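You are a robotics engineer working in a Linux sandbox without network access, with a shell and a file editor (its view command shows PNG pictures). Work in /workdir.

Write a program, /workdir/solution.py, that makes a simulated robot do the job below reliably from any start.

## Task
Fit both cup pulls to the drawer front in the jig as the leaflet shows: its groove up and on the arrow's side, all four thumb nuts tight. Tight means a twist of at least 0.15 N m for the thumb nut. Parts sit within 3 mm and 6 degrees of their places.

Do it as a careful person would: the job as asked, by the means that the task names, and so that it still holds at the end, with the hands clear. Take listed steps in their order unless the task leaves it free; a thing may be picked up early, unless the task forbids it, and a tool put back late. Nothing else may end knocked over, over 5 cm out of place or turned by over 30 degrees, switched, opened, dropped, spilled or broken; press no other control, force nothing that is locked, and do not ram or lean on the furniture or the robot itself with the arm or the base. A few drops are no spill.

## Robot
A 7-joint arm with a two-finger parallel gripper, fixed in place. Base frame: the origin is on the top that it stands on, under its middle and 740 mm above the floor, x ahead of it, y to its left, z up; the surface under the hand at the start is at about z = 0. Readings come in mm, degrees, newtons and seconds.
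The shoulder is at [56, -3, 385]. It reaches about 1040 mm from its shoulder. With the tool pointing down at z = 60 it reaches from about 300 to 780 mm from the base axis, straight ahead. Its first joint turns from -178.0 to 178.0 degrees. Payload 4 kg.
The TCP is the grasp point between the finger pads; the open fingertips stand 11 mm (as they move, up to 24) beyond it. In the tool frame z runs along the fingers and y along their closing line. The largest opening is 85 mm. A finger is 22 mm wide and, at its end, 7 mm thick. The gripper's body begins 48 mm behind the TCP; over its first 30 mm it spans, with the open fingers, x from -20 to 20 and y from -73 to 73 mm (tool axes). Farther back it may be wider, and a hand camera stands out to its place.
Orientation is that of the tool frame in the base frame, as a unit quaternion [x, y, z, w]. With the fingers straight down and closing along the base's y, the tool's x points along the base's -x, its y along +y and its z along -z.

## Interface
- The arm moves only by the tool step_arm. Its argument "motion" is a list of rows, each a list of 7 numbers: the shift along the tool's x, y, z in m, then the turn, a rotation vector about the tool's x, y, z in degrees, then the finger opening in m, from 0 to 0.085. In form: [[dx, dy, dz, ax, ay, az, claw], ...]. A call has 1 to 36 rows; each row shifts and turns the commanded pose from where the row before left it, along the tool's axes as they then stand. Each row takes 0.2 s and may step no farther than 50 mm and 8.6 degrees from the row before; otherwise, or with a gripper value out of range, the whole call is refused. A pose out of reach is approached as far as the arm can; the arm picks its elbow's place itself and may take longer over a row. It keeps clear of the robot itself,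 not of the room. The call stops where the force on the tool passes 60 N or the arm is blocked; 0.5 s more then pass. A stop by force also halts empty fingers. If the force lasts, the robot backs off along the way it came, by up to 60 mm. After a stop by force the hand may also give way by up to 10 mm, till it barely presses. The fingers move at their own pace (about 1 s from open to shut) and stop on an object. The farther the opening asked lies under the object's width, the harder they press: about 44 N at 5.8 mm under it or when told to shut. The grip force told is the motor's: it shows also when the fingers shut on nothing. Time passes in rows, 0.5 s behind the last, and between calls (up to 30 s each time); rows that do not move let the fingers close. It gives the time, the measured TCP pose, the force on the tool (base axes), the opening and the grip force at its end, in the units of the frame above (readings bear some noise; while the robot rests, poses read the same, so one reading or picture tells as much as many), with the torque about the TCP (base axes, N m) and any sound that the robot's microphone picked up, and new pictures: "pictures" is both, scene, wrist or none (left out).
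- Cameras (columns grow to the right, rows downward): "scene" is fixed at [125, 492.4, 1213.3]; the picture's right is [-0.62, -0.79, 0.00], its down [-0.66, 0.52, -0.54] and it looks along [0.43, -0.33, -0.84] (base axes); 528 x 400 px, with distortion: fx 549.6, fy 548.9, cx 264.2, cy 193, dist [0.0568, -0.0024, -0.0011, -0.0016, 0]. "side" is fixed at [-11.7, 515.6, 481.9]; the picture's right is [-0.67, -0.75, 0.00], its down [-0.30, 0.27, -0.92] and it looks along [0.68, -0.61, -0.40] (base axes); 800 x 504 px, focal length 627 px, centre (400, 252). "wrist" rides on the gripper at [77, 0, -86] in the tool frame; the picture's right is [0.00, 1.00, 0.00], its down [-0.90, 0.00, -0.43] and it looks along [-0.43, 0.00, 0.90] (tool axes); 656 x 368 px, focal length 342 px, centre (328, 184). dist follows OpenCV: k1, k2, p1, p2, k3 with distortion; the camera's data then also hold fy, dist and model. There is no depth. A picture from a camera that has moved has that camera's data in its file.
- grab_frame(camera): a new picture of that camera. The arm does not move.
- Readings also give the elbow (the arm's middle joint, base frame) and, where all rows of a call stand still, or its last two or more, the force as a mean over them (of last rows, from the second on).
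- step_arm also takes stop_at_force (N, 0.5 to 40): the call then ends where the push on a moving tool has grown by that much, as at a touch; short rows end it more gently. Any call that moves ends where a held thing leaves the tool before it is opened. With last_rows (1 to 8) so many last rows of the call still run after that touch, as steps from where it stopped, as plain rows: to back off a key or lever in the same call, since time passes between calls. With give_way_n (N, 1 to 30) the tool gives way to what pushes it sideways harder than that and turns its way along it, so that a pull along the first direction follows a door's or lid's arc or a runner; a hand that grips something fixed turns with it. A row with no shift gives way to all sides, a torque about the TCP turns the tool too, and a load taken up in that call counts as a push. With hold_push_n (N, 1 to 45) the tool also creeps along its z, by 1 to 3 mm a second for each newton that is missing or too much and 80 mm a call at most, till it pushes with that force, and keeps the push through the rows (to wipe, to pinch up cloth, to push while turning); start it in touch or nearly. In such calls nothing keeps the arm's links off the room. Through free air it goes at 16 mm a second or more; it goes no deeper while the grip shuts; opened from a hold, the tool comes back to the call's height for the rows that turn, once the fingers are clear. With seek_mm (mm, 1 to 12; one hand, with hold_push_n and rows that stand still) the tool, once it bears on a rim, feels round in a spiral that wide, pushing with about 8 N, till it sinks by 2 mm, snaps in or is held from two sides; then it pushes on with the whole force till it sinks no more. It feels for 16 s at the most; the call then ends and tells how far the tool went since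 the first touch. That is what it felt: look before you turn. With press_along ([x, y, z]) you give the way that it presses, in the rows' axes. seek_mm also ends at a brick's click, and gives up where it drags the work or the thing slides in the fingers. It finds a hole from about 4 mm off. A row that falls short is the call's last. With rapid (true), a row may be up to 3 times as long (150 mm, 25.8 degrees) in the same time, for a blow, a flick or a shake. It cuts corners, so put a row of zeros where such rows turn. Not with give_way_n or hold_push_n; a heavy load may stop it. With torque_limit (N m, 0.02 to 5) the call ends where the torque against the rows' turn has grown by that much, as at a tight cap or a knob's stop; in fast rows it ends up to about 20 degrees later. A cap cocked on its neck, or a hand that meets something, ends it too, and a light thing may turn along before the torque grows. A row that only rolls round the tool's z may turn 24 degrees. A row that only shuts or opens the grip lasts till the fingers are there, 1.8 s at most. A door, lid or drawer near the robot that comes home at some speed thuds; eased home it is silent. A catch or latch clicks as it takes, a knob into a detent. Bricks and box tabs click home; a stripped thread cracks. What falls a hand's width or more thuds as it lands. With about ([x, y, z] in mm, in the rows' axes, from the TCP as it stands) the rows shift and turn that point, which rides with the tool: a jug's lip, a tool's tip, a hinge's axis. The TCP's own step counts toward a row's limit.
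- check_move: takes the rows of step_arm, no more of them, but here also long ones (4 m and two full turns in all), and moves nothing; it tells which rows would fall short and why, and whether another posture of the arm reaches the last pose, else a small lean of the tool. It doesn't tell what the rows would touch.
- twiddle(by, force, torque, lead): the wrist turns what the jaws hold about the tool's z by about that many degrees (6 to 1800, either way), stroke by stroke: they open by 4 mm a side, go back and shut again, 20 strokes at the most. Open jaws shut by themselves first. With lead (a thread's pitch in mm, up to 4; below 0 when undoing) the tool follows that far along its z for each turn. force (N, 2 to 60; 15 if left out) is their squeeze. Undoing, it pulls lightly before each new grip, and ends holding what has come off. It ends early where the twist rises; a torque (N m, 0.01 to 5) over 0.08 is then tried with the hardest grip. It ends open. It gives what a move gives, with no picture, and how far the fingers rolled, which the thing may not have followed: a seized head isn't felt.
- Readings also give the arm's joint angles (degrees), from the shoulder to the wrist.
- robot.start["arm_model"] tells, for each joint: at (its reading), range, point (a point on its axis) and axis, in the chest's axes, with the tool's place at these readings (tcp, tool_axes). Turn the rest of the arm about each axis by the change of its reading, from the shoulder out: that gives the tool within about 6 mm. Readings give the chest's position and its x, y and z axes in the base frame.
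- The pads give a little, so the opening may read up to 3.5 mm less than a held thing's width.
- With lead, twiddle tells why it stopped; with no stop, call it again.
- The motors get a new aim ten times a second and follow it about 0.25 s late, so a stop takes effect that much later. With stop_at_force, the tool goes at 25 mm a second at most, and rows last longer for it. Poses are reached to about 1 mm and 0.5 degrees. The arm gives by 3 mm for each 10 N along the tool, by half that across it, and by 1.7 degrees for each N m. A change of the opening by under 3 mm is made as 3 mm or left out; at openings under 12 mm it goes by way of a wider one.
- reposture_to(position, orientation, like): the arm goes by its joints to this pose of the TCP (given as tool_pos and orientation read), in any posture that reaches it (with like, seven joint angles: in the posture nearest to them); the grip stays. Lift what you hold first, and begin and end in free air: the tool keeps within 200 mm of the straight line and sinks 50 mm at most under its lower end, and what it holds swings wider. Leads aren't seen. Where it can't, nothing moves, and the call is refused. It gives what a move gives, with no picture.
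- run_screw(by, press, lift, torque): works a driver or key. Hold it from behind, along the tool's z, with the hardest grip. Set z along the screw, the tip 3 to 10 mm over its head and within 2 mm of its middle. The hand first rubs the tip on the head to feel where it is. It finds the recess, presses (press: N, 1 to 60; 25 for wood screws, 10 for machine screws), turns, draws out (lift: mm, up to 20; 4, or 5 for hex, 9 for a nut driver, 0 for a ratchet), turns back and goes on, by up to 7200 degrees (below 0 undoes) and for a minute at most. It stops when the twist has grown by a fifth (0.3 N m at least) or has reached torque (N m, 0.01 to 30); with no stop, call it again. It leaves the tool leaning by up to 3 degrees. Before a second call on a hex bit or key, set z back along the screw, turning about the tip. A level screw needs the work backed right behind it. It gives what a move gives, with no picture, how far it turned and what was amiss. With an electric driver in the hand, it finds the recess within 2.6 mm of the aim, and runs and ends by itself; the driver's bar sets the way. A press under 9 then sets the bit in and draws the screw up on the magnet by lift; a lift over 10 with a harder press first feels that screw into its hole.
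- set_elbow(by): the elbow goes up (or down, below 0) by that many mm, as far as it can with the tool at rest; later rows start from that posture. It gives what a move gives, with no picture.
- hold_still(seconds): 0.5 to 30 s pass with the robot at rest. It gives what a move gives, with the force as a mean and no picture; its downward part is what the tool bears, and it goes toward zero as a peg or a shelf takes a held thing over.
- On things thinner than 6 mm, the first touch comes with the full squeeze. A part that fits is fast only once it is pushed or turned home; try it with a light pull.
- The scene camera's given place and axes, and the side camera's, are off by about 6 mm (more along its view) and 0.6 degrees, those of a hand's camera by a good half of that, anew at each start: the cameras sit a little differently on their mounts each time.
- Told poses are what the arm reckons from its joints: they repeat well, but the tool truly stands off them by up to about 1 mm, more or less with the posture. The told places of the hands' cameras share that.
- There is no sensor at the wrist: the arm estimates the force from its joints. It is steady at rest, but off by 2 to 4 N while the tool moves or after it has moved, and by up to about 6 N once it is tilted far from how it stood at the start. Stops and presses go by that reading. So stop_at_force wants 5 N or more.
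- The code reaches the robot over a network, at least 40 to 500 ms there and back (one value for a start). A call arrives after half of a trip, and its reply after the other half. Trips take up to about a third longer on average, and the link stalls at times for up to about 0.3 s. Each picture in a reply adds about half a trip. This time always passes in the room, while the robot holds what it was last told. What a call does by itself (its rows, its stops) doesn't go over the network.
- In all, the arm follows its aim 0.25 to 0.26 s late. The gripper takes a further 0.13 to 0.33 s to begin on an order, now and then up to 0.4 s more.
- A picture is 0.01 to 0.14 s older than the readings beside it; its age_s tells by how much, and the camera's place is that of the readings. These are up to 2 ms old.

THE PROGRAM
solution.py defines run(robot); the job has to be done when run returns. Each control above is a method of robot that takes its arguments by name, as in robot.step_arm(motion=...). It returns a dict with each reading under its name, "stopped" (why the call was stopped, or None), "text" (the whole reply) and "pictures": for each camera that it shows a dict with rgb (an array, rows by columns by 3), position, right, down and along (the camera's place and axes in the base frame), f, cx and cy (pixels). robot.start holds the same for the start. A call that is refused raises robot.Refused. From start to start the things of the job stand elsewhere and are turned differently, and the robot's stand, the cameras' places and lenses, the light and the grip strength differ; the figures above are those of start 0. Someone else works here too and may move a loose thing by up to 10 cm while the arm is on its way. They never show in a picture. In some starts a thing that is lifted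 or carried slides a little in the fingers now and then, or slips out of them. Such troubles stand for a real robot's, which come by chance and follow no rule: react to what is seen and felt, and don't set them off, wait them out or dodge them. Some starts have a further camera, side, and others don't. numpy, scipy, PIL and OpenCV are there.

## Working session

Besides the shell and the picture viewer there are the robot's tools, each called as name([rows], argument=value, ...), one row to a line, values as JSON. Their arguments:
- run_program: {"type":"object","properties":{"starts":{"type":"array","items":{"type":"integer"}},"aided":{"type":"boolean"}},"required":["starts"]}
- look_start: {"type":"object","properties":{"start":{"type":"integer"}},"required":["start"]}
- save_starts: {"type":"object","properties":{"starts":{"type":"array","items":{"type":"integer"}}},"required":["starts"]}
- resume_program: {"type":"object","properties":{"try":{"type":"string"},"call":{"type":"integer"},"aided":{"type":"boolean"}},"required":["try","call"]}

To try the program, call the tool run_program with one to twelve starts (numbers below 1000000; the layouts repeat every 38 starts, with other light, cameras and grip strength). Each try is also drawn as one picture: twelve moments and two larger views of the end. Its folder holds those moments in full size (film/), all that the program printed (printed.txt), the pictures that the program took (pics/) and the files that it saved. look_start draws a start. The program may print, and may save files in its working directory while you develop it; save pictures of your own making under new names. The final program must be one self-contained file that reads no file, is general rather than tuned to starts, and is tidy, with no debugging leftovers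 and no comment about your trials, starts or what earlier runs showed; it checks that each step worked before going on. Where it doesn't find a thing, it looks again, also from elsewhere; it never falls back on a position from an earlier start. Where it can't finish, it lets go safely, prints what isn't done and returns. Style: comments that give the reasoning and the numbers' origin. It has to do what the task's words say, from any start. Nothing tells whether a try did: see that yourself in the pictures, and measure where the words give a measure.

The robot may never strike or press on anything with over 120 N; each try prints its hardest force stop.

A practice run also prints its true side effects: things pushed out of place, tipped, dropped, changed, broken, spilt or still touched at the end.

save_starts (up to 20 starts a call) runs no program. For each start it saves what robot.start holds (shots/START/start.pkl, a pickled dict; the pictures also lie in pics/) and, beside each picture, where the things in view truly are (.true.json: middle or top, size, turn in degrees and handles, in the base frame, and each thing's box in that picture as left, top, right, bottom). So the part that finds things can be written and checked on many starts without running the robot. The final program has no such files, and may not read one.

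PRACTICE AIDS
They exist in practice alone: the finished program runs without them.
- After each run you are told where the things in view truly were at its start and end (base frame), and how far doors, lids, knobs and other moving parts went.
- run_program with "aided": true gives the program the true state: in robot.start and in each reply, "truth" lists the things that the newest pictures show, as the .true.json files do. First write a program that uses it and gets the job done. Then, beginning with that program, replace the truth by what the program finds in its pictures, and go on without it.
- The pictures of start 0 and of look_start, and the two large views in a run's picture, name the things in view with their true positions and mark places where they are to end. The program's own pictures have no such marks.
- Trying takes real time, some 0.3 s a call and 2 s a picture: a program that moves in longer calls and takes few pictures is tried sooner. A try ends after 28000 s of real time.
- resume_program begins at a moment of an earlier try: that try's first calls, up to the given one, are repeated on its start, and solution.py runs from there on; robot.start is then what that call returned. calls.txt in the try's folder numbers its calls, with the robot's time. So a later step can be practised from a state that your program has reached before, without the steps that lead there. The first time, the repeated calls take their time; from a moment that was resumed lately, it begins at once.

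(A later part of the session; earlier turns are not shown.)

```bash
cd /workdir; ls; ls -la dev; cat dev/mk.sh; wc -l dev/p*.py
```

```text
__pycache__
dev
pics
runs
shots
solution.py
start0
v
total 176
drwxr-xr-x 2 agent agent  4096 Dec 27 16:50 .
drwxr-xr-x 9 agent agent  4096 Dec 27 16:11 ..
-rw-r--r-- 1 agent agent  2080 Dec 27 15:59 base.py
-rw-r--r-- 1 agent agent  4010 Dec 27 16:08 cal.pkl
-rw-r--r-- 1 agent agent  1796 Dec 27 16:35 cal.py
-rw-r--r-- 1 agent agent   371 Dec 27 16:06 data.py
-rw-r--r-- 1 agent agent  1649 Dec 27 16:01 e1.py
-rw-r--r-- 1 agent agent  1504 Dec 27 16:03 e2.py
-rw-r--r-- 1 agent agent  1344 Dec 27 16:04 e3.py
-rw-r--r-- 1 agent agent  1234 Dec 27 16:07 lib.py
-rwxr-xr-x 1 agent agent   169 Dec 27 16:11 mk.sh
-rw-r--r-- 1 agent agent   625 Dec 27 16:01 mont.py
-rw-r--r-- 1 agent agent   902 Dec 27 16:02 ortho.py
-rw-r--r-- 1 agent agent  2786 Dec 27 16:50 p1_geom.py
-rw-r--r-- 1 agent agent 12881 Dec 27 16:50 p2_vision.py
-rw-r--r-- 1 agent agent  4146 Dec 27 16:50 p3_parts.py
-rw-r--r-- 1 agent agent 10294 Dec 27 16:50 p4_find.py
-rw-r--r-- 1 agent agent  4963 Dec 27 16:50 p5_arm.py
-rw-r--r-- 1 agent agent  7828 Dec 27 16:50 p6_kinds.py
-rw-r--r-- 1 agent agent  1466 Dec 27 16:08 t1.py
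-rw-r--r-- 1 agent agent  1633 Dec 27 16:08 t2.py
-rw-r--r-- 1 agent agent  3150 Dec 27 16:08 t3.py
-rw-r--r-- 1 agent agent   882 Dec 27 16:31 t4.py
-rw-r--r-- 1 agent agent   315 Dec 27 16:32 t5.py
-rw-r--r-- 1 agent agent   746 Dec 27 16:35 t6.py
-rw-r--r-- 1 agent agent   787 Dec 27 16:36 t7.py
-rw-r--r-- 1 agent agent   985 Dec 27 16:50 t8.py
-rw-r--r-- 1 agent agent   853 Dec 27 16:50 t9.py
-rw-r--r-- 1 agent agent   290 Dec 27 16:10 v1.py
-rw-r--r-- 1 agent agent  2365 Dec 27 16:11 x1.py
-rw-r--r-- 1 agent agent  1870 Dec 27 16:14 x2.py
-rw-r--r-- 1 agent agent   351 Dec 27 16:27 x3.py
-rw-r--r-- 1 agent agent   720 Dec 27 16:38 x4.py
-rw-r--r-- 1 agent agent  1158 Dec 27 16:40 x5.py
-rw-r--r-- 1 agent agent  1446 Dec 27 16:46 x6.py
-rw-r--r-- 1 agent agent   540 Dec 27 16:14 xh.py
#!/bin/bash
# usage: mk.sh experiment.py  -> solution.py = parts + experiment
cd /workdir/dev; cat p[0-9]*_*.py $@ > ../solution.py; python -m py_compile ../solution.py
  102 dev/p1_geom.py
  264 dev/p2_vision.py
   95 dev/p3_parts.py
  228 dev/p4_find.py
  120 dev/p5_arm.py
  166 dev/p6_kinds.py
  975 total
```

```bash
cd /workdir/dev; cat p1_geom.py p2_vision.py
```

```text
import functools
import math
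from collections import namedtuple

import cv2
import numpy as np
from scipy.spatial.transform import Rotation


# ------------------------------------------------------------------ poses (mm, degrees)

def frame(at=(0, 0, 0), turn=(0, 0, 0)):
    """A 4 x 4 pose from a position and a rotation vector."""
    pose = np.eye(4)
    pose[:3, :3] = Rotation.from_rotvec(np.asarray(turn, float), degrees=True).as_matrix()
    pose[:3, 3] = at
    return pose


def shift(x=0.0, y=0.0, z=0.0):
    return frame((x, y, z))


def turn(x=0.0, y=0.0, z=0.0):
    return frame(turn=(x, y, z))


def inverse(pose):
    out = np.eye(4)
    out[:3, :3] = pose[:3, :3].T
    out[:3, 3] = -pose[:3, :3].T @ pose[:3, 3]
    return out


def carry(pose, points):
    return np.asarray(points, float) @ pose[:3, :3].T + pose[:3, 3]


def rotvec(pose):
    return Rotation.from_matrix(pose[:3, :3]).as_rotvec(degrees=True)


def yaw_of(pose):
    return math.degrees(math.atan2(pose[1, 0], pose[0, 0]))


def tilt_of(pose):
    """How far the pose's z stands off the vertical."""
    return math.degrees(math.acos(np.clip(pose[2, 2], -1, 1)))


def wrap(angle, period=360.0):
    return (angle + period / 2) % period - period / 2


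def flat(x, y, z, yaw=0.0):
    return frame((x, y, z), (0, 0, yaw))


def raised(pose, by):
    return shift(z=by) @ pose


def between(first, second, share):
    """The pose that share of the way from one pose to another."""
    pose = first @ frame(turn=share * rotvec(inverse(first) @ second))
    pose[:3, 3] = first[:3, 3] + share * (second[:3, 3] - first[:3, 3])
    return pose


def apart(first, second):
    """Distance and angle between two poses."""
    step = inverse(first) @ second
    return np.linalg.norm(step[:3, 3]), np.linalg.norm(rotvec(step))


def beside_by(first, second):
    """The level distance between two poses."""
    return np.linalg.norm(first[:2, 3] - second[:2, 3])


def box(x, y, z):
    return np.array([(a, b, c) for a in x for b in y for c in z], float)


def filled(points, step):
    """A lattice through the box round some points."""
    return box(*(np.linspace(low, high, 1 + math.ceil((high - low) / step))
                 for low, high in zip(points.min(0), points.max(0))))


def hand(x, y, z, yaw=0.0, lean=0.0):
    """A tool pose with the fingers down.  At yaw 0 they close along y and the camera is on
    the far side, which is the middle of the last joint's range.  A lean points them outward."""
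    return flat(x, y, z, yaw) @ turn(y=-lean) @ turn(x=180)


def tip_length(opening):
    """How far the fingertips stand beyond the TCP: they swing on links of 57 mm, from 11 mm
    when open to 24 mm when nearly shut."""
    return math.sqrt(57.0 ** 2 - (opening / 2 - 5.5) ** 2) - 32.8


# ------------------------------------------------------------------ the hand camera

# The camera's nominal mount (robot data); its axes are the picture's right, down and along.
NOMINAL_MOUNT = shift(77, 0, -86) @ turn(y=-25.5) @ turn(z=90)

# Colour weights that are high on a thing and low beside it; ANY takes an edge of any colours.
LIGHT = (0.7, 0.3, 0.0)
DARK = (-0.7, -0.3, 0.0)
STEEL = (-0.7, 0.0, 1.2)
COPPER = (1.0, -1.5, 0.0)
ANY = (0.0, 0.0, 0.0)


def tool_pose(reply):
    """The tool's pose; a picture's axes are told more finely than the quaternion."""
    pose = np.eye(4)
    picture = (reply.get("pictures") or {}).get("wrist")
    if picture:
        axes = np.array([picture["right"], picture["down"], picture["along"]], float).T
        pose[:3, :3] = Rotation.from_matrix(axes @ NOMINAL_MOUNT[:3, :3].T).as_matrix()
    else:
        pose[:3, :3] = Rotation.from_quat(reply["orientation"]).as_matrix()
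    pose[:3, 3] = reply["tool_pos"]
    return pose


def finger_boxes(opening):
    """Pad, finger and knuckle of either side as boxes in the tool frame."""
    tip, half = tip_length(opening), opening / 2
    for side in (-1, 1):
        yield box((-11, 11), (side * half, side * (half + 8)), (tip - 38, tip))
        yield box((-8, 8), (side * (half + 6), side * (half + 15)), (tip - 45, tip - 12))
        yield box((-19, 19), (side * (half - 1), side * (half + 45)), (tip - 62, tip - 43))


def hues(colours):
    """Redness and yellowness, which don't change with the brightness.  With the mat made grey
    they are 0.3 and 0.4 on wood, 0.7 and 0.7 on copper, 0.25 and 0.75 on brass, 0 on steel."""
    logs = np.log(colours + 5.0)
    return logs[..., 0] - logs[..., 1], logs[..., 1] - logs[..., 2]


class View:
    """A picture of the hand camera with the pose that it was taken from."""

    def __init__(self, reply, mount=NOMINAL_MOUNT, balance=(1, 1, 1), margin=4):
        picture = reply["pictures"]["wrist"]
        self.rgb = picture["rgb"][..., :3].astype(np.float32) * np.float32(balance)
        self.full = 255 * balance[0]
        self.smooth = cv2.GaussianBlur(self.rgb, (0, 0), 0.7)
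        self.linear = cv2.GaussianBlur((self.rgb / 255) ** 2.2, (0, 0), 0.7)
        self.focal = picture["f"]
        self.centre = np.array([picture["cx"], picture["cy"]]) - 0.5
        self.tool = tool_pose(reply)
        self.opening = reply["grip_width"]
        self.mount = mount
        self.camera = self.tool @ mount
        self.free = np.ones(self.rgb.shape[:2], np.uint8)
        for corners in finger_boxes(self.opening):
            self.hide(carry(self.tool, corners), margin)

    def glaring(self, colours):
        """Where the red has run over, so that the hue tells nothing."""
        return colours[..., 0] > 0.95 * self.full

    def eye(self, pose):
        """The camera's place in a thing's frame."""
        return (inverse(pose) @ self.camera)[:3, 3]

    def pixels(self, in_camera):
        return in_camera[..., :2] / np.maximum(in_camera[..., 2:], 1.0) * self.focal + self.centre

    def project(self, points):
        return self.pixels(carry(inverse(self.camera), points))

    def on_plane(self, pixel, z):
        """Where the ray through a pixel meets the level plane at height z."""
        ray = self.camera[:3, :3] @ np.append((np.asarray(pixel) - self.centre) / self.focal, 1)
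        return self.camera[:3, 3] + ray * (z - self.camera[2, 3]) / ray[2]

    def outline(self, points):
        return cv2.convexHull(np.round(np.clip(self.project(points), -4e3, 4e3)).astype(np.int32))

    def hide(self, points, margin=3):
        """Takes what lies behind this convex body out of use."""
        hull = self.outline(points)
        cv2.fillConvexPoly(self.free, hull, 0)
        cv2.polylines(self.free, [hull], True, 0, 2 * margin)

    def usable(self, pixels, border=2):
        rows, columns = self.free.shape
        u, v = np.round(pixels[..., 0]).astype(int), np.round(pixels[..., 1]).astype(int)
        inside = (u >= border) & (u < columns - border) & (v >= border) & (v < rows - border)
        return inside & (self.free[np.clip(v, 0, rows - 1), np.clip(u, 0, columns - 1)] > 0)

    def sample(self, pixels, image=None):
        grid = np.ascontiguousarray(pixels, np.float32).reshape(-1, pixels.shape[-2], 2)
        values = cv2.remap(self.smooth if image is None else image, grid, None,
                           cv2.INTER_LINEAR, borderMode=cv2.BORDER_REPLICATE)
        return values.reshape(pixels.shape[:-1] + values.shape[2:])

    def plan(self, middle, half, z, scale):
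        """The level plane at height z as seen from above (columns along x, rows along y):
        colours, where they are valid, and the place of the first pixel."""
        half = np.broadcast_to(half, 2)
        xs, ys = (m + np.arange(-h, h, 1 / scale) for m, h in zip(middle, half))
        points = np.stack([*np.meshgrid(xs, ys), np.full((len(ys), len(xs)), z)], -1)
        pixels = self.project(points)
        return self.sample(pixels), self.usable(pixels), np.array([xs[0], ys[0]])


# ------------------------------------------------------------------ fitting edge models
# An edge model is an array with a row for each sample: point, direction and colour weights.
# Seen from the camera, the thing lies to the left of the direction.

def line(a, b, tone, step=2.0, trim=1.0):
    a, b = np.asarray(a, float), np.asarray(b, float)
    length = np.linalg.norm(b - a)
    along = np.linspace(trim, length - trim, max(2, round(length / step)))[:, None]
    direction = (b - a) / length
    return np.hstack([a + along * direction, np.tile([*direction, *tone], (len(along), 1))])


def polygon(corners, z, tone, step=2.0, skip=()):
    """The sides of a level face whose corners run counterclockwise."""
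    count = len(corners)
    return np.vstack([line((*corners[i], z), (*corners[(i + 1) % count], z), tone, step)
                      for i in range(count) if i not in skip])


def circle(x, y, z, radius, tone, count=24, start=0.0, span=360.0):
    angle = np.radians(start + (np.arange(count) + 0.5) * span / count)
    cos, sin, one = np.cos(angle), np.sin(angle), np.ones(count)
    return np.column_stack([x + radius * cos, y + radius * sin, z * one, -sin, cos, 0 * one,
                            np.outer(one, tone)])


def silhouette(body, eye, tone, step=2.0):
    """The outline of a convex body (a cloud of points) as seen from the eye."""
    corners = body[cv2.convexHull(as_seen(body, body, eye), returnPoints=False)[:, 0]]
    sides = np.roll(corners, -1, 0) - corners
    lengths = np.linalg.norm(sides, axis=1)
    ends = np.cumsum(lengths)
    count = round(ends[-1] / step)
    along = (np.arange(count) + 0.5) * ends[-1] / count
    side = np.searchsorted(ends, along)
    direction = sides[side] / lengths[side, None]
    points = corners[side] + direction * (along - ends[side] + lengths[side])[:, None]
    return np.hstack([points, direction, np.tile(tone, (count, 1))])


def as_seen(points, body, eye):
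    """Points in the plane through the body that faces the eye."""
    back = eye - body.mean(0)
    distance = np.linalg.norm(back)
    axes = Rotation.align_vectors([back], [(0, 0, 1)])[0].as_matrix()
    local = (points - eye) @ axes
    return np.float32(local[:, :2] * distance / np.maximum(-local[:, 2:], 1.0))


def beside(edges, body, eye, margin=1.0):
    """The edges that the eye doesn't see in line with a convex body."""
    hull = cv2.convexHull(as_seen(body, body, eye))[:, 0]
    sides = np.roll(hull, -1, 0) - hull
    outward = sides[:, ::-1] * (1, -1) / np.linalg.norm(sides, axis=1, keepdims=True)
    outside = as_seen(edges[:, :3], body, eye) @ outward.T - (hull * outward).sum(1)
    return edges[outside.max(1) > margin]


def turned_body(x, y, *rings):
    """A body that is round about an upright axis, from its radius at some heights."""
    return np.vstack([circle(x, y, z, radius, ANY, 36)[:, :3] for radius, z in rings])


def moved(pose, edges):
    return np.hstack([carry(pose, edges[:, :3]), edges[:, 3:6] @ pose[:3, :3].T, edges[:, 6:]])


def find_edges(view, to_camera, edges, reach):
    """Looks across each model edge, up to reach pixels far, for the picture's edge.  Gives
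    the samples in sight, the pixels found, their normals and the contrast there."""
    seen = moved(to_camera, edges)
    at = view.pixels(seen[:, :3])
    along = view.pixels(seen[:, :3] + 0.1 * seen[:, 3:6]) - at
    along /= np.linalg.norm(along, axis=1, keepdims=True) + 1e-9
    inward = np.column_stack([along[:, 1], -along[:, 0]])
    keep = (seen[:, 2] > 20) & view.usable(at + 2 * inward) & view.usable(at - 2 * inward)
    edges, at, along, inward = edges[keep], at[keep], along[keep], inward[keep]
    if not len(edges):
        return edges, at, inward, np.zeros(0)
    steps = np.arange(-reach - 2.5, reach + 2.51, 0.5)
    across = at[:, None] + steps[None, :, None] * inward[:, None]
    profile = sum(view.sample(across + k * along[:, None]) for k in (-1, 0, 1)) / 3
    rise = profile[:, 4:] - profile[:, :-4]
    tone = edges[:, 6:]
    slope = np.where(tone.any(1)[:, None], np.einsum("nsc,nc->ns", rise, tone),
                     np.linalg.norm(rise, axis=2) / 1.7)
    # Contrast is taken against the brightness nearby, so that it holds in the hand's shadow.
    slope /= profile.mean((1, 2))[:, None] + 15
    steps = steps[2:-2]
    peak = (slope[:, 3:-3] >= slope[:, 2:-4]) & (slope[:, 3:-3] >= slope[:, 4:-2])
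    contrast = np.where(peak, np.clip(slope[:, 3:-3], 0, None), 0)
    best = np.argmax(contrast * np.exp(-0.5 * (steps[3:-3] / reach) ** 2), 1)
    rows = np.arange(len(edges))
    # The lens blurs light, not picture values: the edge's middle is found in linear light.
    light = sum(view.sample(across + k * along[:, None], view.linear) for k in (-1, 0, 1))
    window = (light[:, 4:] - light[:, :-4])[rows[:, None], best[:, None] + np.arange(7)]
    window = np.einsum("nsc,nc->ns", window, window[:, 3])
    top = np.argmax(window[:, 1:-1], 1) + 1
    before, middle, after = (window[rows, top + k] for k in (-1, 0, 1))
    fine = np.clip((after - before) / np.maximum(2 * middle - before - after, 1e-12), -1, 1)
    offset = steps[best + top] + 0.25 * fine
    return edges, at + offset[:, None] * inward, inward, contrast[rows, best]


def fit(groups, spread, reaches=(6, 4, 2.5, 1.5), faint=0.05):
    """Robust least squares of edge models on pictures.  A group is a view, a model (an array,
    or a function of the camera's place in the model's frame) and a function that gives the
    model's pose in the camera's frame from the unknowns.  These start at zero and are
    expected within spread.  Gives the unknowns and, for each group, how many samples are in
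    sight and how many of them lie within a pixel of an edge."""
    spread = np.asarray(spread, float)
    unknown = np.zeros(len(spread))
    for reach in reaches:
        found = []
        for view, model, place in groups:
            pose = place(unknown)
            edges = model(inverse(pose)[:3, 3]) if callable(model) else model
            found.append(find_edges(view, pose, edges, reach))

        def misses(values):
            return [((view.pixels(carry(place(values), edges[:, :3])) - at) * normal).sum(1)
                    for (view, _, place), (edges, at, normal, _) in zip(groups, found)]

        trust = np.clip(np.concatenate([f[3] for f in found]) / faint - 0.5, 0, 2) / 2
        miss = np.concatenate(misses(unknown))
        slopes = np.column_stack([(np.concatenate(misses(unknown + 1e-3 * step)) - miss) / 1e-3
                                  for step in np.diag(spread)])
        change = np.zeros(len(spread))
        for width in (reach, reach / 2, reach / 3, reach / 3, reach / 3):
            weight = trust / (1 + ((miss + slopes @ change) / width) ** 2) ** 2
            weighted = slopes.T * weight
            change = -np.linalg.solve(weighted @ slopes + np.eye(len(spread)),
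                                      weighted @ miss + unknown / spread)
        unknown = unknown + change * spread
    support = [(len(miss), int(np.sum((np.abs(miss) < 1.0) & (f[3] > faint))))
               for miss, f in zip(misses(unknown), found)]
    return unknown, support


def fit_pose(views, model, guess, spread, reaches=(6, 4, 2.5, 1.5)):
    """Fits a thing's pose; spread is the room along and about the thing's own axes.  Gives
    the pose, the share of the samples in sight that agree, and how many do."""
    spread = np.maximum(spread, 1e-4)

    def placer(view):
        first = inverse(view.camera) @ guess
        return lambda values: first @ frame(values[:3], values[3:])

    values, support = fit([(view, model, placer(view)) for view in views], spread, reaches)
    in_sight, agree = np.sum(support, 0)
    return guess @ frame(values[:3], values[3:]), agree / max(in_sight, 1), agree
```

```bash
cd /workdir/dev; cat p3_parts.py p4_find.py
```

```text
# ------------------------------------------------------------------ the kit's shapes
# Sizes were measured in calibrated pictures.  The jig's frame lies on the table under its
# middle, with x along it and y towards the arrow.

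MAT_Z = 9.0
JIG_BASE_Z = 25.0
RAIL_Z = 17.0                  # the rails under the washers
REST_Z = 38.0                  # a pull's plate on its rest
POCKET_Z = 54.0                # ... and in the jig, flush with the blocks
POCKETS = (75.0, -75.0)
STUD_X, STUD_Y, STUD_LENGTH, STUD_RADIUS = 32.0, -5.0, 32.0, 2.5
STUDS = (107.0, 43.0, -43.0, -107.0)
FRONT_WIDTH, FRONT_THICK, HOLE_Y = 58.0, 16.0, -6.0
FRONT_Z = POCKET_Z + FRONT_THICK
STUD_Z = POCKET_Z + STUD_LENGTH
WASHER_WIDTH, WASHER_THICK = 18.0, 3.0
NUT_WIDTH, NUT_THICK = 22.0, 13.0
PITCH = 0.8                    # M5


# The jig has two cradles, each a pair of blocks with a pocket; a pull's rest is a third and a
# fourth.  A cradle's frame lies between the tops of its blocks.
BLOCK_TOP = polygon([(-62, 28), (-62, -28), (-44, -28), (-44, -21.5), (-44, 21.5), (-44, 28)],
                    0, LIGHT, skip=(3,))
CRADLE_EDGES = np.vstack([BLOCK_TOP, moved(turn(z=180), BLOCK_TOP)])
CRADLE = [box((side * 44, side * 62), (-28, 28), (0,)) for side in (-1, 1)]
JIG_EDGES = np.vstack([moved(shift(x, 0, POCKET_Z), CRADLE_EDGES) for x in POCKETS])
JIG_BASE = box((-160, 160), (-40, 40), (JIG_BASE_Z,))
MAT = box((-360, 360), (-140, 180), (MAT_Z,))

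# A pull's frame lies in the middle of its plate's stud side; its cup opens towards +y.
PLATE = np.array([(side * x, y, z) for side in (-1, 1) for z in (-3, 0)
                  for x, y in ((52, 21), (52, -17), (47.5, -21))], float)
CUP = np.array([(40 * math.cos(a) * math.cos(b), 20 - 38 * math.sin(b),
                 -3 - 22 * math.sin(a) * math.cos(b))
                for a in np.linspace(0, math.pi, 19) for b in np.linspace(0, 1.5, 6)])


def stud_body(x, y, foot, tip):
    return turned_body(x, y, (STUD_RADIUS, foot), (STUD_RADIUS, tip - 1), (1.7, tip))


PULL_STUDS = [stud_body(x, STUD_Y, 0, STUD_LENGTH) for x in (-STUD_X, STUD_X)]
PULL = np.vstack([PLATE, CUP, *PULL_STUDS])


def pull_edges(eye):
    copper = np.vstack([beside(silhouette(PLATE, eye, COPPER), CUP, eye),
                        beside(silhouette(CUP, eye, COPPER), PLATE, eye)])
    studs = np.vstack([silhouette(stud, eye, STEEL, 1.5) for stud in PULL_STUDS])
    if eye[2] < 0:
        studs = beside(beside(studs, PLATE, eye), CUP, eye)
    for stud in PULL_STUDS:
        copper = beside(copper, stud, eye)
    return np.vstack([copper, studs])


# The front's frame lies in the middle of its grooved face; the groove is on the +y side.
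FRONT = box((-150, 150), (-FRONT_WIDTH / 2, FRONT_WIDTH / 2), (-FRONT_THICK, 0))


def front_edges(eye, holes=True):
    """The groove and holes, and those edges of the face that hide the side behind them."""
    half = FRONT_WIDTH / 2
    shown = [i for i, out in enumerate((-eye[1] - half, eye[0] - 150, eye[1] - half, -eye[0] - 150))
             if out > -2]
    edges = [polygon([(-150, 18), (150, 18), (150, 23), (-150, 23)], 0, DARK, 4, skip=(1, 3))]
    if len(shown) < 4:
        edges.append(polygon([(-150, -half), (150, -half), (150, half), (-150, half)], 0, LIGHT,
                             3, skip=shown))
    if holes:
        edges += [circle(x, HOLE_Y, 0, 3.1, DARK, 20) for x in STUDS]
    return np.vstack(edges)


# A washer's or nut's frame lies in the middle of its top.
WASHER = turned_body(0, 0, (WASHER_WIDTH / 2, -WASHER_THICK), (WASHER_WIDTH / 2, 0))
NUT = turned_body(0, 0, (NUT_WIDTH / 2, -NUT_THICK), (NUT_WIDTH / 2, 0))
NUT_HEAD = turned_body(0, 0, (10.2, -9), (10.85, -8.3), (10.85, -0.7), (10.2, 0))


def washer_edges(eye):
    return np.vstack([silhouette(WASHER, eye, ANY, 1.5), circle(0, 0, 0, 3.0, ANY, 12)])


def nut_edges(eye):
    return np.vstack([silhouette(NUT_HEAD, eye, ANY, 1.5), circle(0, 0, 0, 2.7, DARK, 20)])


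def stud_edges(eye):
    """A stud's free end, in a frame at its tip; its foot is lost in the dark of its hole."""
    edges = silhouette(stud_body(0, 0, -12, 0), eye, STEEL, 0.8)
    return edges[edges[:, 2] > -11]


# ------------------------------------------------------------------ finding things in a picture

def best_matches(layers, origin, scale, pattern, yaws):
    """Turns and slides a pattern (a function of x and y that gives a value for each layer)
    over a plan; gives score, x, y and yaw for each yaw, the best first."""
    reach = np.arange(-170, 170.1, 1 / scale)
    x, y = np.meshgrid(reach, reach)
    pad = len(reach) // 2
    layers = [np.pad(np.float32(layer), pad) for layer in layers]
    found = []
    for yaw in yaws:
        cos, sin = math.cos(math.radians(yaw)), math.sin(math.radians(yaw))
        stencils = pattern(cos * x + sin * y, cos * y - sin * x)
        score = sum(cv2.matchTemplate(layer, np.float32(stencil), cv2.TM_CCORR)
                    for layer, stencil in zip(layers, stencils))
        _, top, _, at = cv2.minMaxLoc(score)
        found.append((top, *(origin + np.array(at) / scale), yaw))
    return sorted(found, reverse=True)


def contrast_of(inside, outside):
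    """A stencil that gives the mean inside less the mean outside."""
    return inside / inside.sum() - outside / outside.sum()


def plan_in_sight(view, z, scale):
    """The plan of all that a picture shows of a level, to 450 mm from the camera."""
    rows, columns = view.free.shape
    corners = np.array([view.on_plane((u, v), z)[:2] for u in (0, columns) for v in (0, rows)])
    corners = np.clip(corners, view.camera[:2, 3] - 450, view.camera[:2, 3] + 450)
    low, high = corners.min(0), corners.max(0)
    return view.plan((low + high) / 2, (high - low) / 2, z, scale)


def find_jig(view):
    """The jig, up to a half turn: four wooden blocks in a row on a grey base."""
    def pattern(x, y):
        blocks = (np.abs(np.abs(np.abs(x) - 75) - 53) < 9) & (np.abs(y) < 28)
        return [contrast_of(blocks, (np.abs(x) < 160) & (np.abs(y) < 42) & ~blocks)]

    colours, valid, origin = plan_in_sight(view, POCKET_Z, 0.4)
    warmth = np.where(valid, np.clip(sum(hues(colours)), 0, 0.9), 0.3)
    fits = [fit_pose([view], JIG_EDGES, flat(x, y, 0, yaw), (5, 5, 8, 0, 0, 3), (6, 4, 3, 2, 1.5))
            for _, x, y, yaw in best_matches([warmth], origin, 0.4, pattern, range(-90, 90, 3))[:3]]
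    pose, share, count = max(fits, key=lambda found: found[2])
    return pose if share > 0.6 and count > 0.5 * len(JIG_EDGES) else None


def find_rests(view, z):
    """The cradles whose tops are at this height."""
    def pattern(x, y):
        blocks = (np.abs(np.abs(x) - 53) < 9) & (np.abs(y) < 28)
        return [contrast_of(blocks, (np.abs(np.abs(x) - 60) < 16) & (np.abs(y) < 42) & ~blocks)]

    colours, valid, origin = plan_in_sight(view, z, 0.5)
    wood = np.uint8(is_wood(colours) & valid)
    rests = []
    for _ in range(3):
        _, x, y, yaw = best_matches([wood], origin, 0.5, pattern, range(-90, 90, 6))[0]
        pose, share, count = fit_pose([view], CRADLE_EDGES, flat(x, y, z, yaw), (4, 4, 0, 0, 0, 3),
                                      (9, 6, 4, 2.5, 1.5))
        if share > 0.5 and count > 0.4 * len(CRADLE_EDGES):
            rests.append(pose)
        for block in CRADLE:
            corners = (carry(pose, block)[:, :2] - origin) * 0.5
            cv2.fillConvexPoly(wood, cv2.convexHull(np.int32(corners)), 0)
    return rests


def arrow_side(views, jig):
    """1 or -1: on which side of the jig's middle the yellow arrow lies; 0 if it isn't seen."""
    def yellow(side):
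        spot = carry(jig, box((-3, 0, 3), side * np.array((20, 23, 26)), (JIG_BASE_Z,)))
        return max(brass_share(view, spot) for view in views)

    return int(yellow(1) > 0.6) - int(yellow(-1) > 0.6)


def colours_at(view, points):
    pixels = view.project(points)
    return view.sample(pixels[None])[0][view.usable(pixels)]


def is_wood(colours):
    red, yellow = hues(colours)
    return (red > 0.15) & (red < 0.45) & (yellow > 0.2)


def is_brass(colours):
    red, yellow = hues(colours)
    return (yellow - red > 0.27) & (yellow > 0.35)


def brass_share(view, points):
    return np.sum(is_brass(colours_at(view, points))) / len(points)


def find_front(view, levels):
    """The front, groove up: a wooden strip with a dark line and four dark holes."""
    def pattern(x, y):
        face = (np.abs(x) < 150) & (np.abs(y) < 29)
        groove = face & (np.abs(y - 20.5) < 3)
        holes = np.hypot(np.abs(np.abs(x) - 75) - STUD_X, y - HOLE_Y) < 4
        around = (np.abs(x) < 165) & (np.abs(y) < 40) & ~face
        return [contrast_of(groove, face) + 0.6 * contrast_of(holes, face),
                0.3 * contrast_of(face, around)]

    fits = []
    for z in levels:
        colours, valid, origin = plan_in_sight(view, z, 0.5)
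        light = np.log(colours[..., 0] + 10)
        closed = cv2.morphologyEx(light, cv2.MORPH_CLOSE, np.ones((7, 7), np.uint8))
        wood = cv2.medianBlur(np.uint8(sum(hues(colours)) > 0.35), 7) * valid
        layers = [np.minimum(closed - light, 0.7) * wood, wood]
        for _, x, y, yaw in best_matches(layers, origin, 0.5, pattern, range(-180, 180, 2))[:2]:
            fits.append(fit_pose([view], front_edges, flat(x, y, z, yaw), (5, 3, 6, 1, 1, 2)))
    pose, share, count = max(fits, key=lambda found: found[2])
    return [pose] if share > 0.6 and count > 150 else []


def copper_map(view):
    """1 on copper, -1 off it, and 0 where glare or a finger leaves it open."""
    red, yellow = hues(view.smooth)
    copper = np.clip((red - 0.45) / 0.07, -1, 1)
    copper[(copper < 0) & view.glaring(view.smooth)] = 0.3
    copper[(copper < 0) & (view.smooth[..., 0] < 25)] = 0
    return np.float32(copper * view.free)


def pull_stances(floor):
    """Roll about its length, and height, of a pull on its rest, in the jig, or lying loose: on
    its dome, on its back and studs, on its lip, or on its studs and the plate's front edge."""
    yield 0.0, floor - MAT_Z + REST_Z
    yield 0.0, floor - MAT_Z + POCKET_Z
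    for roll in (25.0, 48.0, 113.0, -90.0, -126.0):
        yield roll, floor - carry(turn(x=roll), PULL)[:, 2].min()


def cover(view, copper, pose, slide=0):
    """How many pixels of copper, less those of other colours, a pull at this pose would cover,
    how many it would cover in all, and by how many pixels it was slid for that."""
    hulls = [view.outline(carry(pose, body)) for body in (PLATE, CUP)]
    left, top, width, height = cv2.boundingRect(np.vstack(hulls))
    stencil = np.zeros((height, width), np.float32)
    for hull in hulls:
        cv2.fillConvexPoly(stencil, hull - (left, top), 1.0)
    window = cv2.warpAffine(copper, np.float32([[1, 0, slide - left], [0, 1, slide - top]]),
                            (width + 2 * slide, height + 2 * slide))
    _, score, _, at = cv2.minMaxLoc(cv2.matchTemplate(window, stencil, cv2.TM_CCORR))
    return score, stencil.sum(), np.array(at) - slide


def find_pulls(view, floor):
    """The pulls in any stance.  Outlines are slid over each copper patch and the best are
    fitted to the edges, where the studs tell the look-alikes apart."""
    copper, pulls = copper_map(view), []
    left = copper > 0.5
    scale = view.focal / (view.camera[2, 3] - REST_Z)
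    for _ in range(5):
        depth = cv2.distanceTransform(np.uint8(left), cv2.DIST_L2, 5)
        _, deepest, _, seed = cv2.minMaxLoc(depth)
        if deepest < 6 * scale:
            break
        guesses = []
        for roll, z in pull_stances(floor):
            spot = view.on_plane(seed, z)
            for yaw in range(0, 360, 10):
                pose = flat(*spot, yaw) @ turn(x=roll)
                score, _, slid = cover(view, copper, pose, round(40 * scale))
                pose[:3, 3] = view.on_plane(seed + slid, z)
                guesses.append((score, pose, (4, 4, 4, 12, 3, 5) if roll else (4, 4, 0, 0, 0, 5)))
        guesses.sort(key=lambda guess: -guess[0])
        fits = [fit_pose([view], pull_edges, pose, spread, (9, 6, 4, 2.5, 1.5))
                for _, pose, spread in guesses[:14]]
        pose, share, count = max(fits, key=lambda found: found[1] * found[2])
        score, area, _ = cover(view, copper, pose)
        taken = np.zeros(left.shape, np.uint8)
        cv2.circle(taken, seed, round(25 * scale), 1, -1)
        if share > 0.55 and count > 70 and score > 0.4 * area:
            pulls.append(pose)
            cv2.fillConvexPoly(taken, view.outline(carry(pose, np.vstack([PLATE, CUP]))), 1)
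            copper[taken > 0] = -1
        left &= taken == 0
    return pulls


def peaks(score, origin, scale, least, spacing):
    score = score.copy()
    while True:
        _, top, _, at = cv2.minMaxLoc(score)
        if top < least:
            return
        yield origin + np.array(at) / scale
        cv2.circle(score, at, round(spacing * scale), 0.0, -1)


def nut_spots(view, z):
    """Where brass fills most of a nut's top at this height."""
    colours, valid, origin = plan_in_sight(view, z, 1.0)
    disc = cv2.getStructuringElement(cv2.MORPH_ELLIPSE, (23, 23)).astype(np.float32)
    brass = (is_brass(colours) | view.glaring(colours)) & valid
    score = cv2.filter2D(np.float32(brass), -1, disc / disc.sum())
    return peaks(cv2.GaussianBlur(score, (0, 0), 2), origin, 1.0, 0.45, 17)


def washer_spots(view, z):
    """Where edges of any colours run round a washer's rim and hole at this height."""
    scale = 1.5
    colours, valid, origin = plan_in_sight(view, z, scale)
    logs = cv2.GaussianBlur(np.log(colours + 10), (0, 0), 1.0)
    along_x, along_y = (cv2.Sobel(logs, -1, dx, 1 - dx) * valid[..., None] for dx in (1, 0))
    score = np.zeros(valid.shape, np.float32)
    for angle in np.arange(8) * math.pi / 8:
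        cos, sin = math.cos(angle), math.sin(angle)
        across = np.linalg.norm(cos * along_x + sin * along_y, axis=2)
        along = np.linalg.norm(cos * along_y - sin * along_x, axis=2)
        edge = np.float32(np.clip((across - along) / (across + 0.1), 0, 1))
        for radius, weight in ((9, 0.7), (-9, 0.7), (3, 0.3), (-3, 0.3)):
            move = np.float32([[1, 0, radius * scale * cos], [0, 1, radius * scale * sin]])
            score += weight / 16 * cv2.warpAffine(edge, move, edge.shape[::-1])
    return peaks(score, origin, scale, 0.25, 12)


def is_steel(colours):
    red, yellow = hues(colours)
    return (np.abs(red) < 0.17) & (yellow < 0.15)
```

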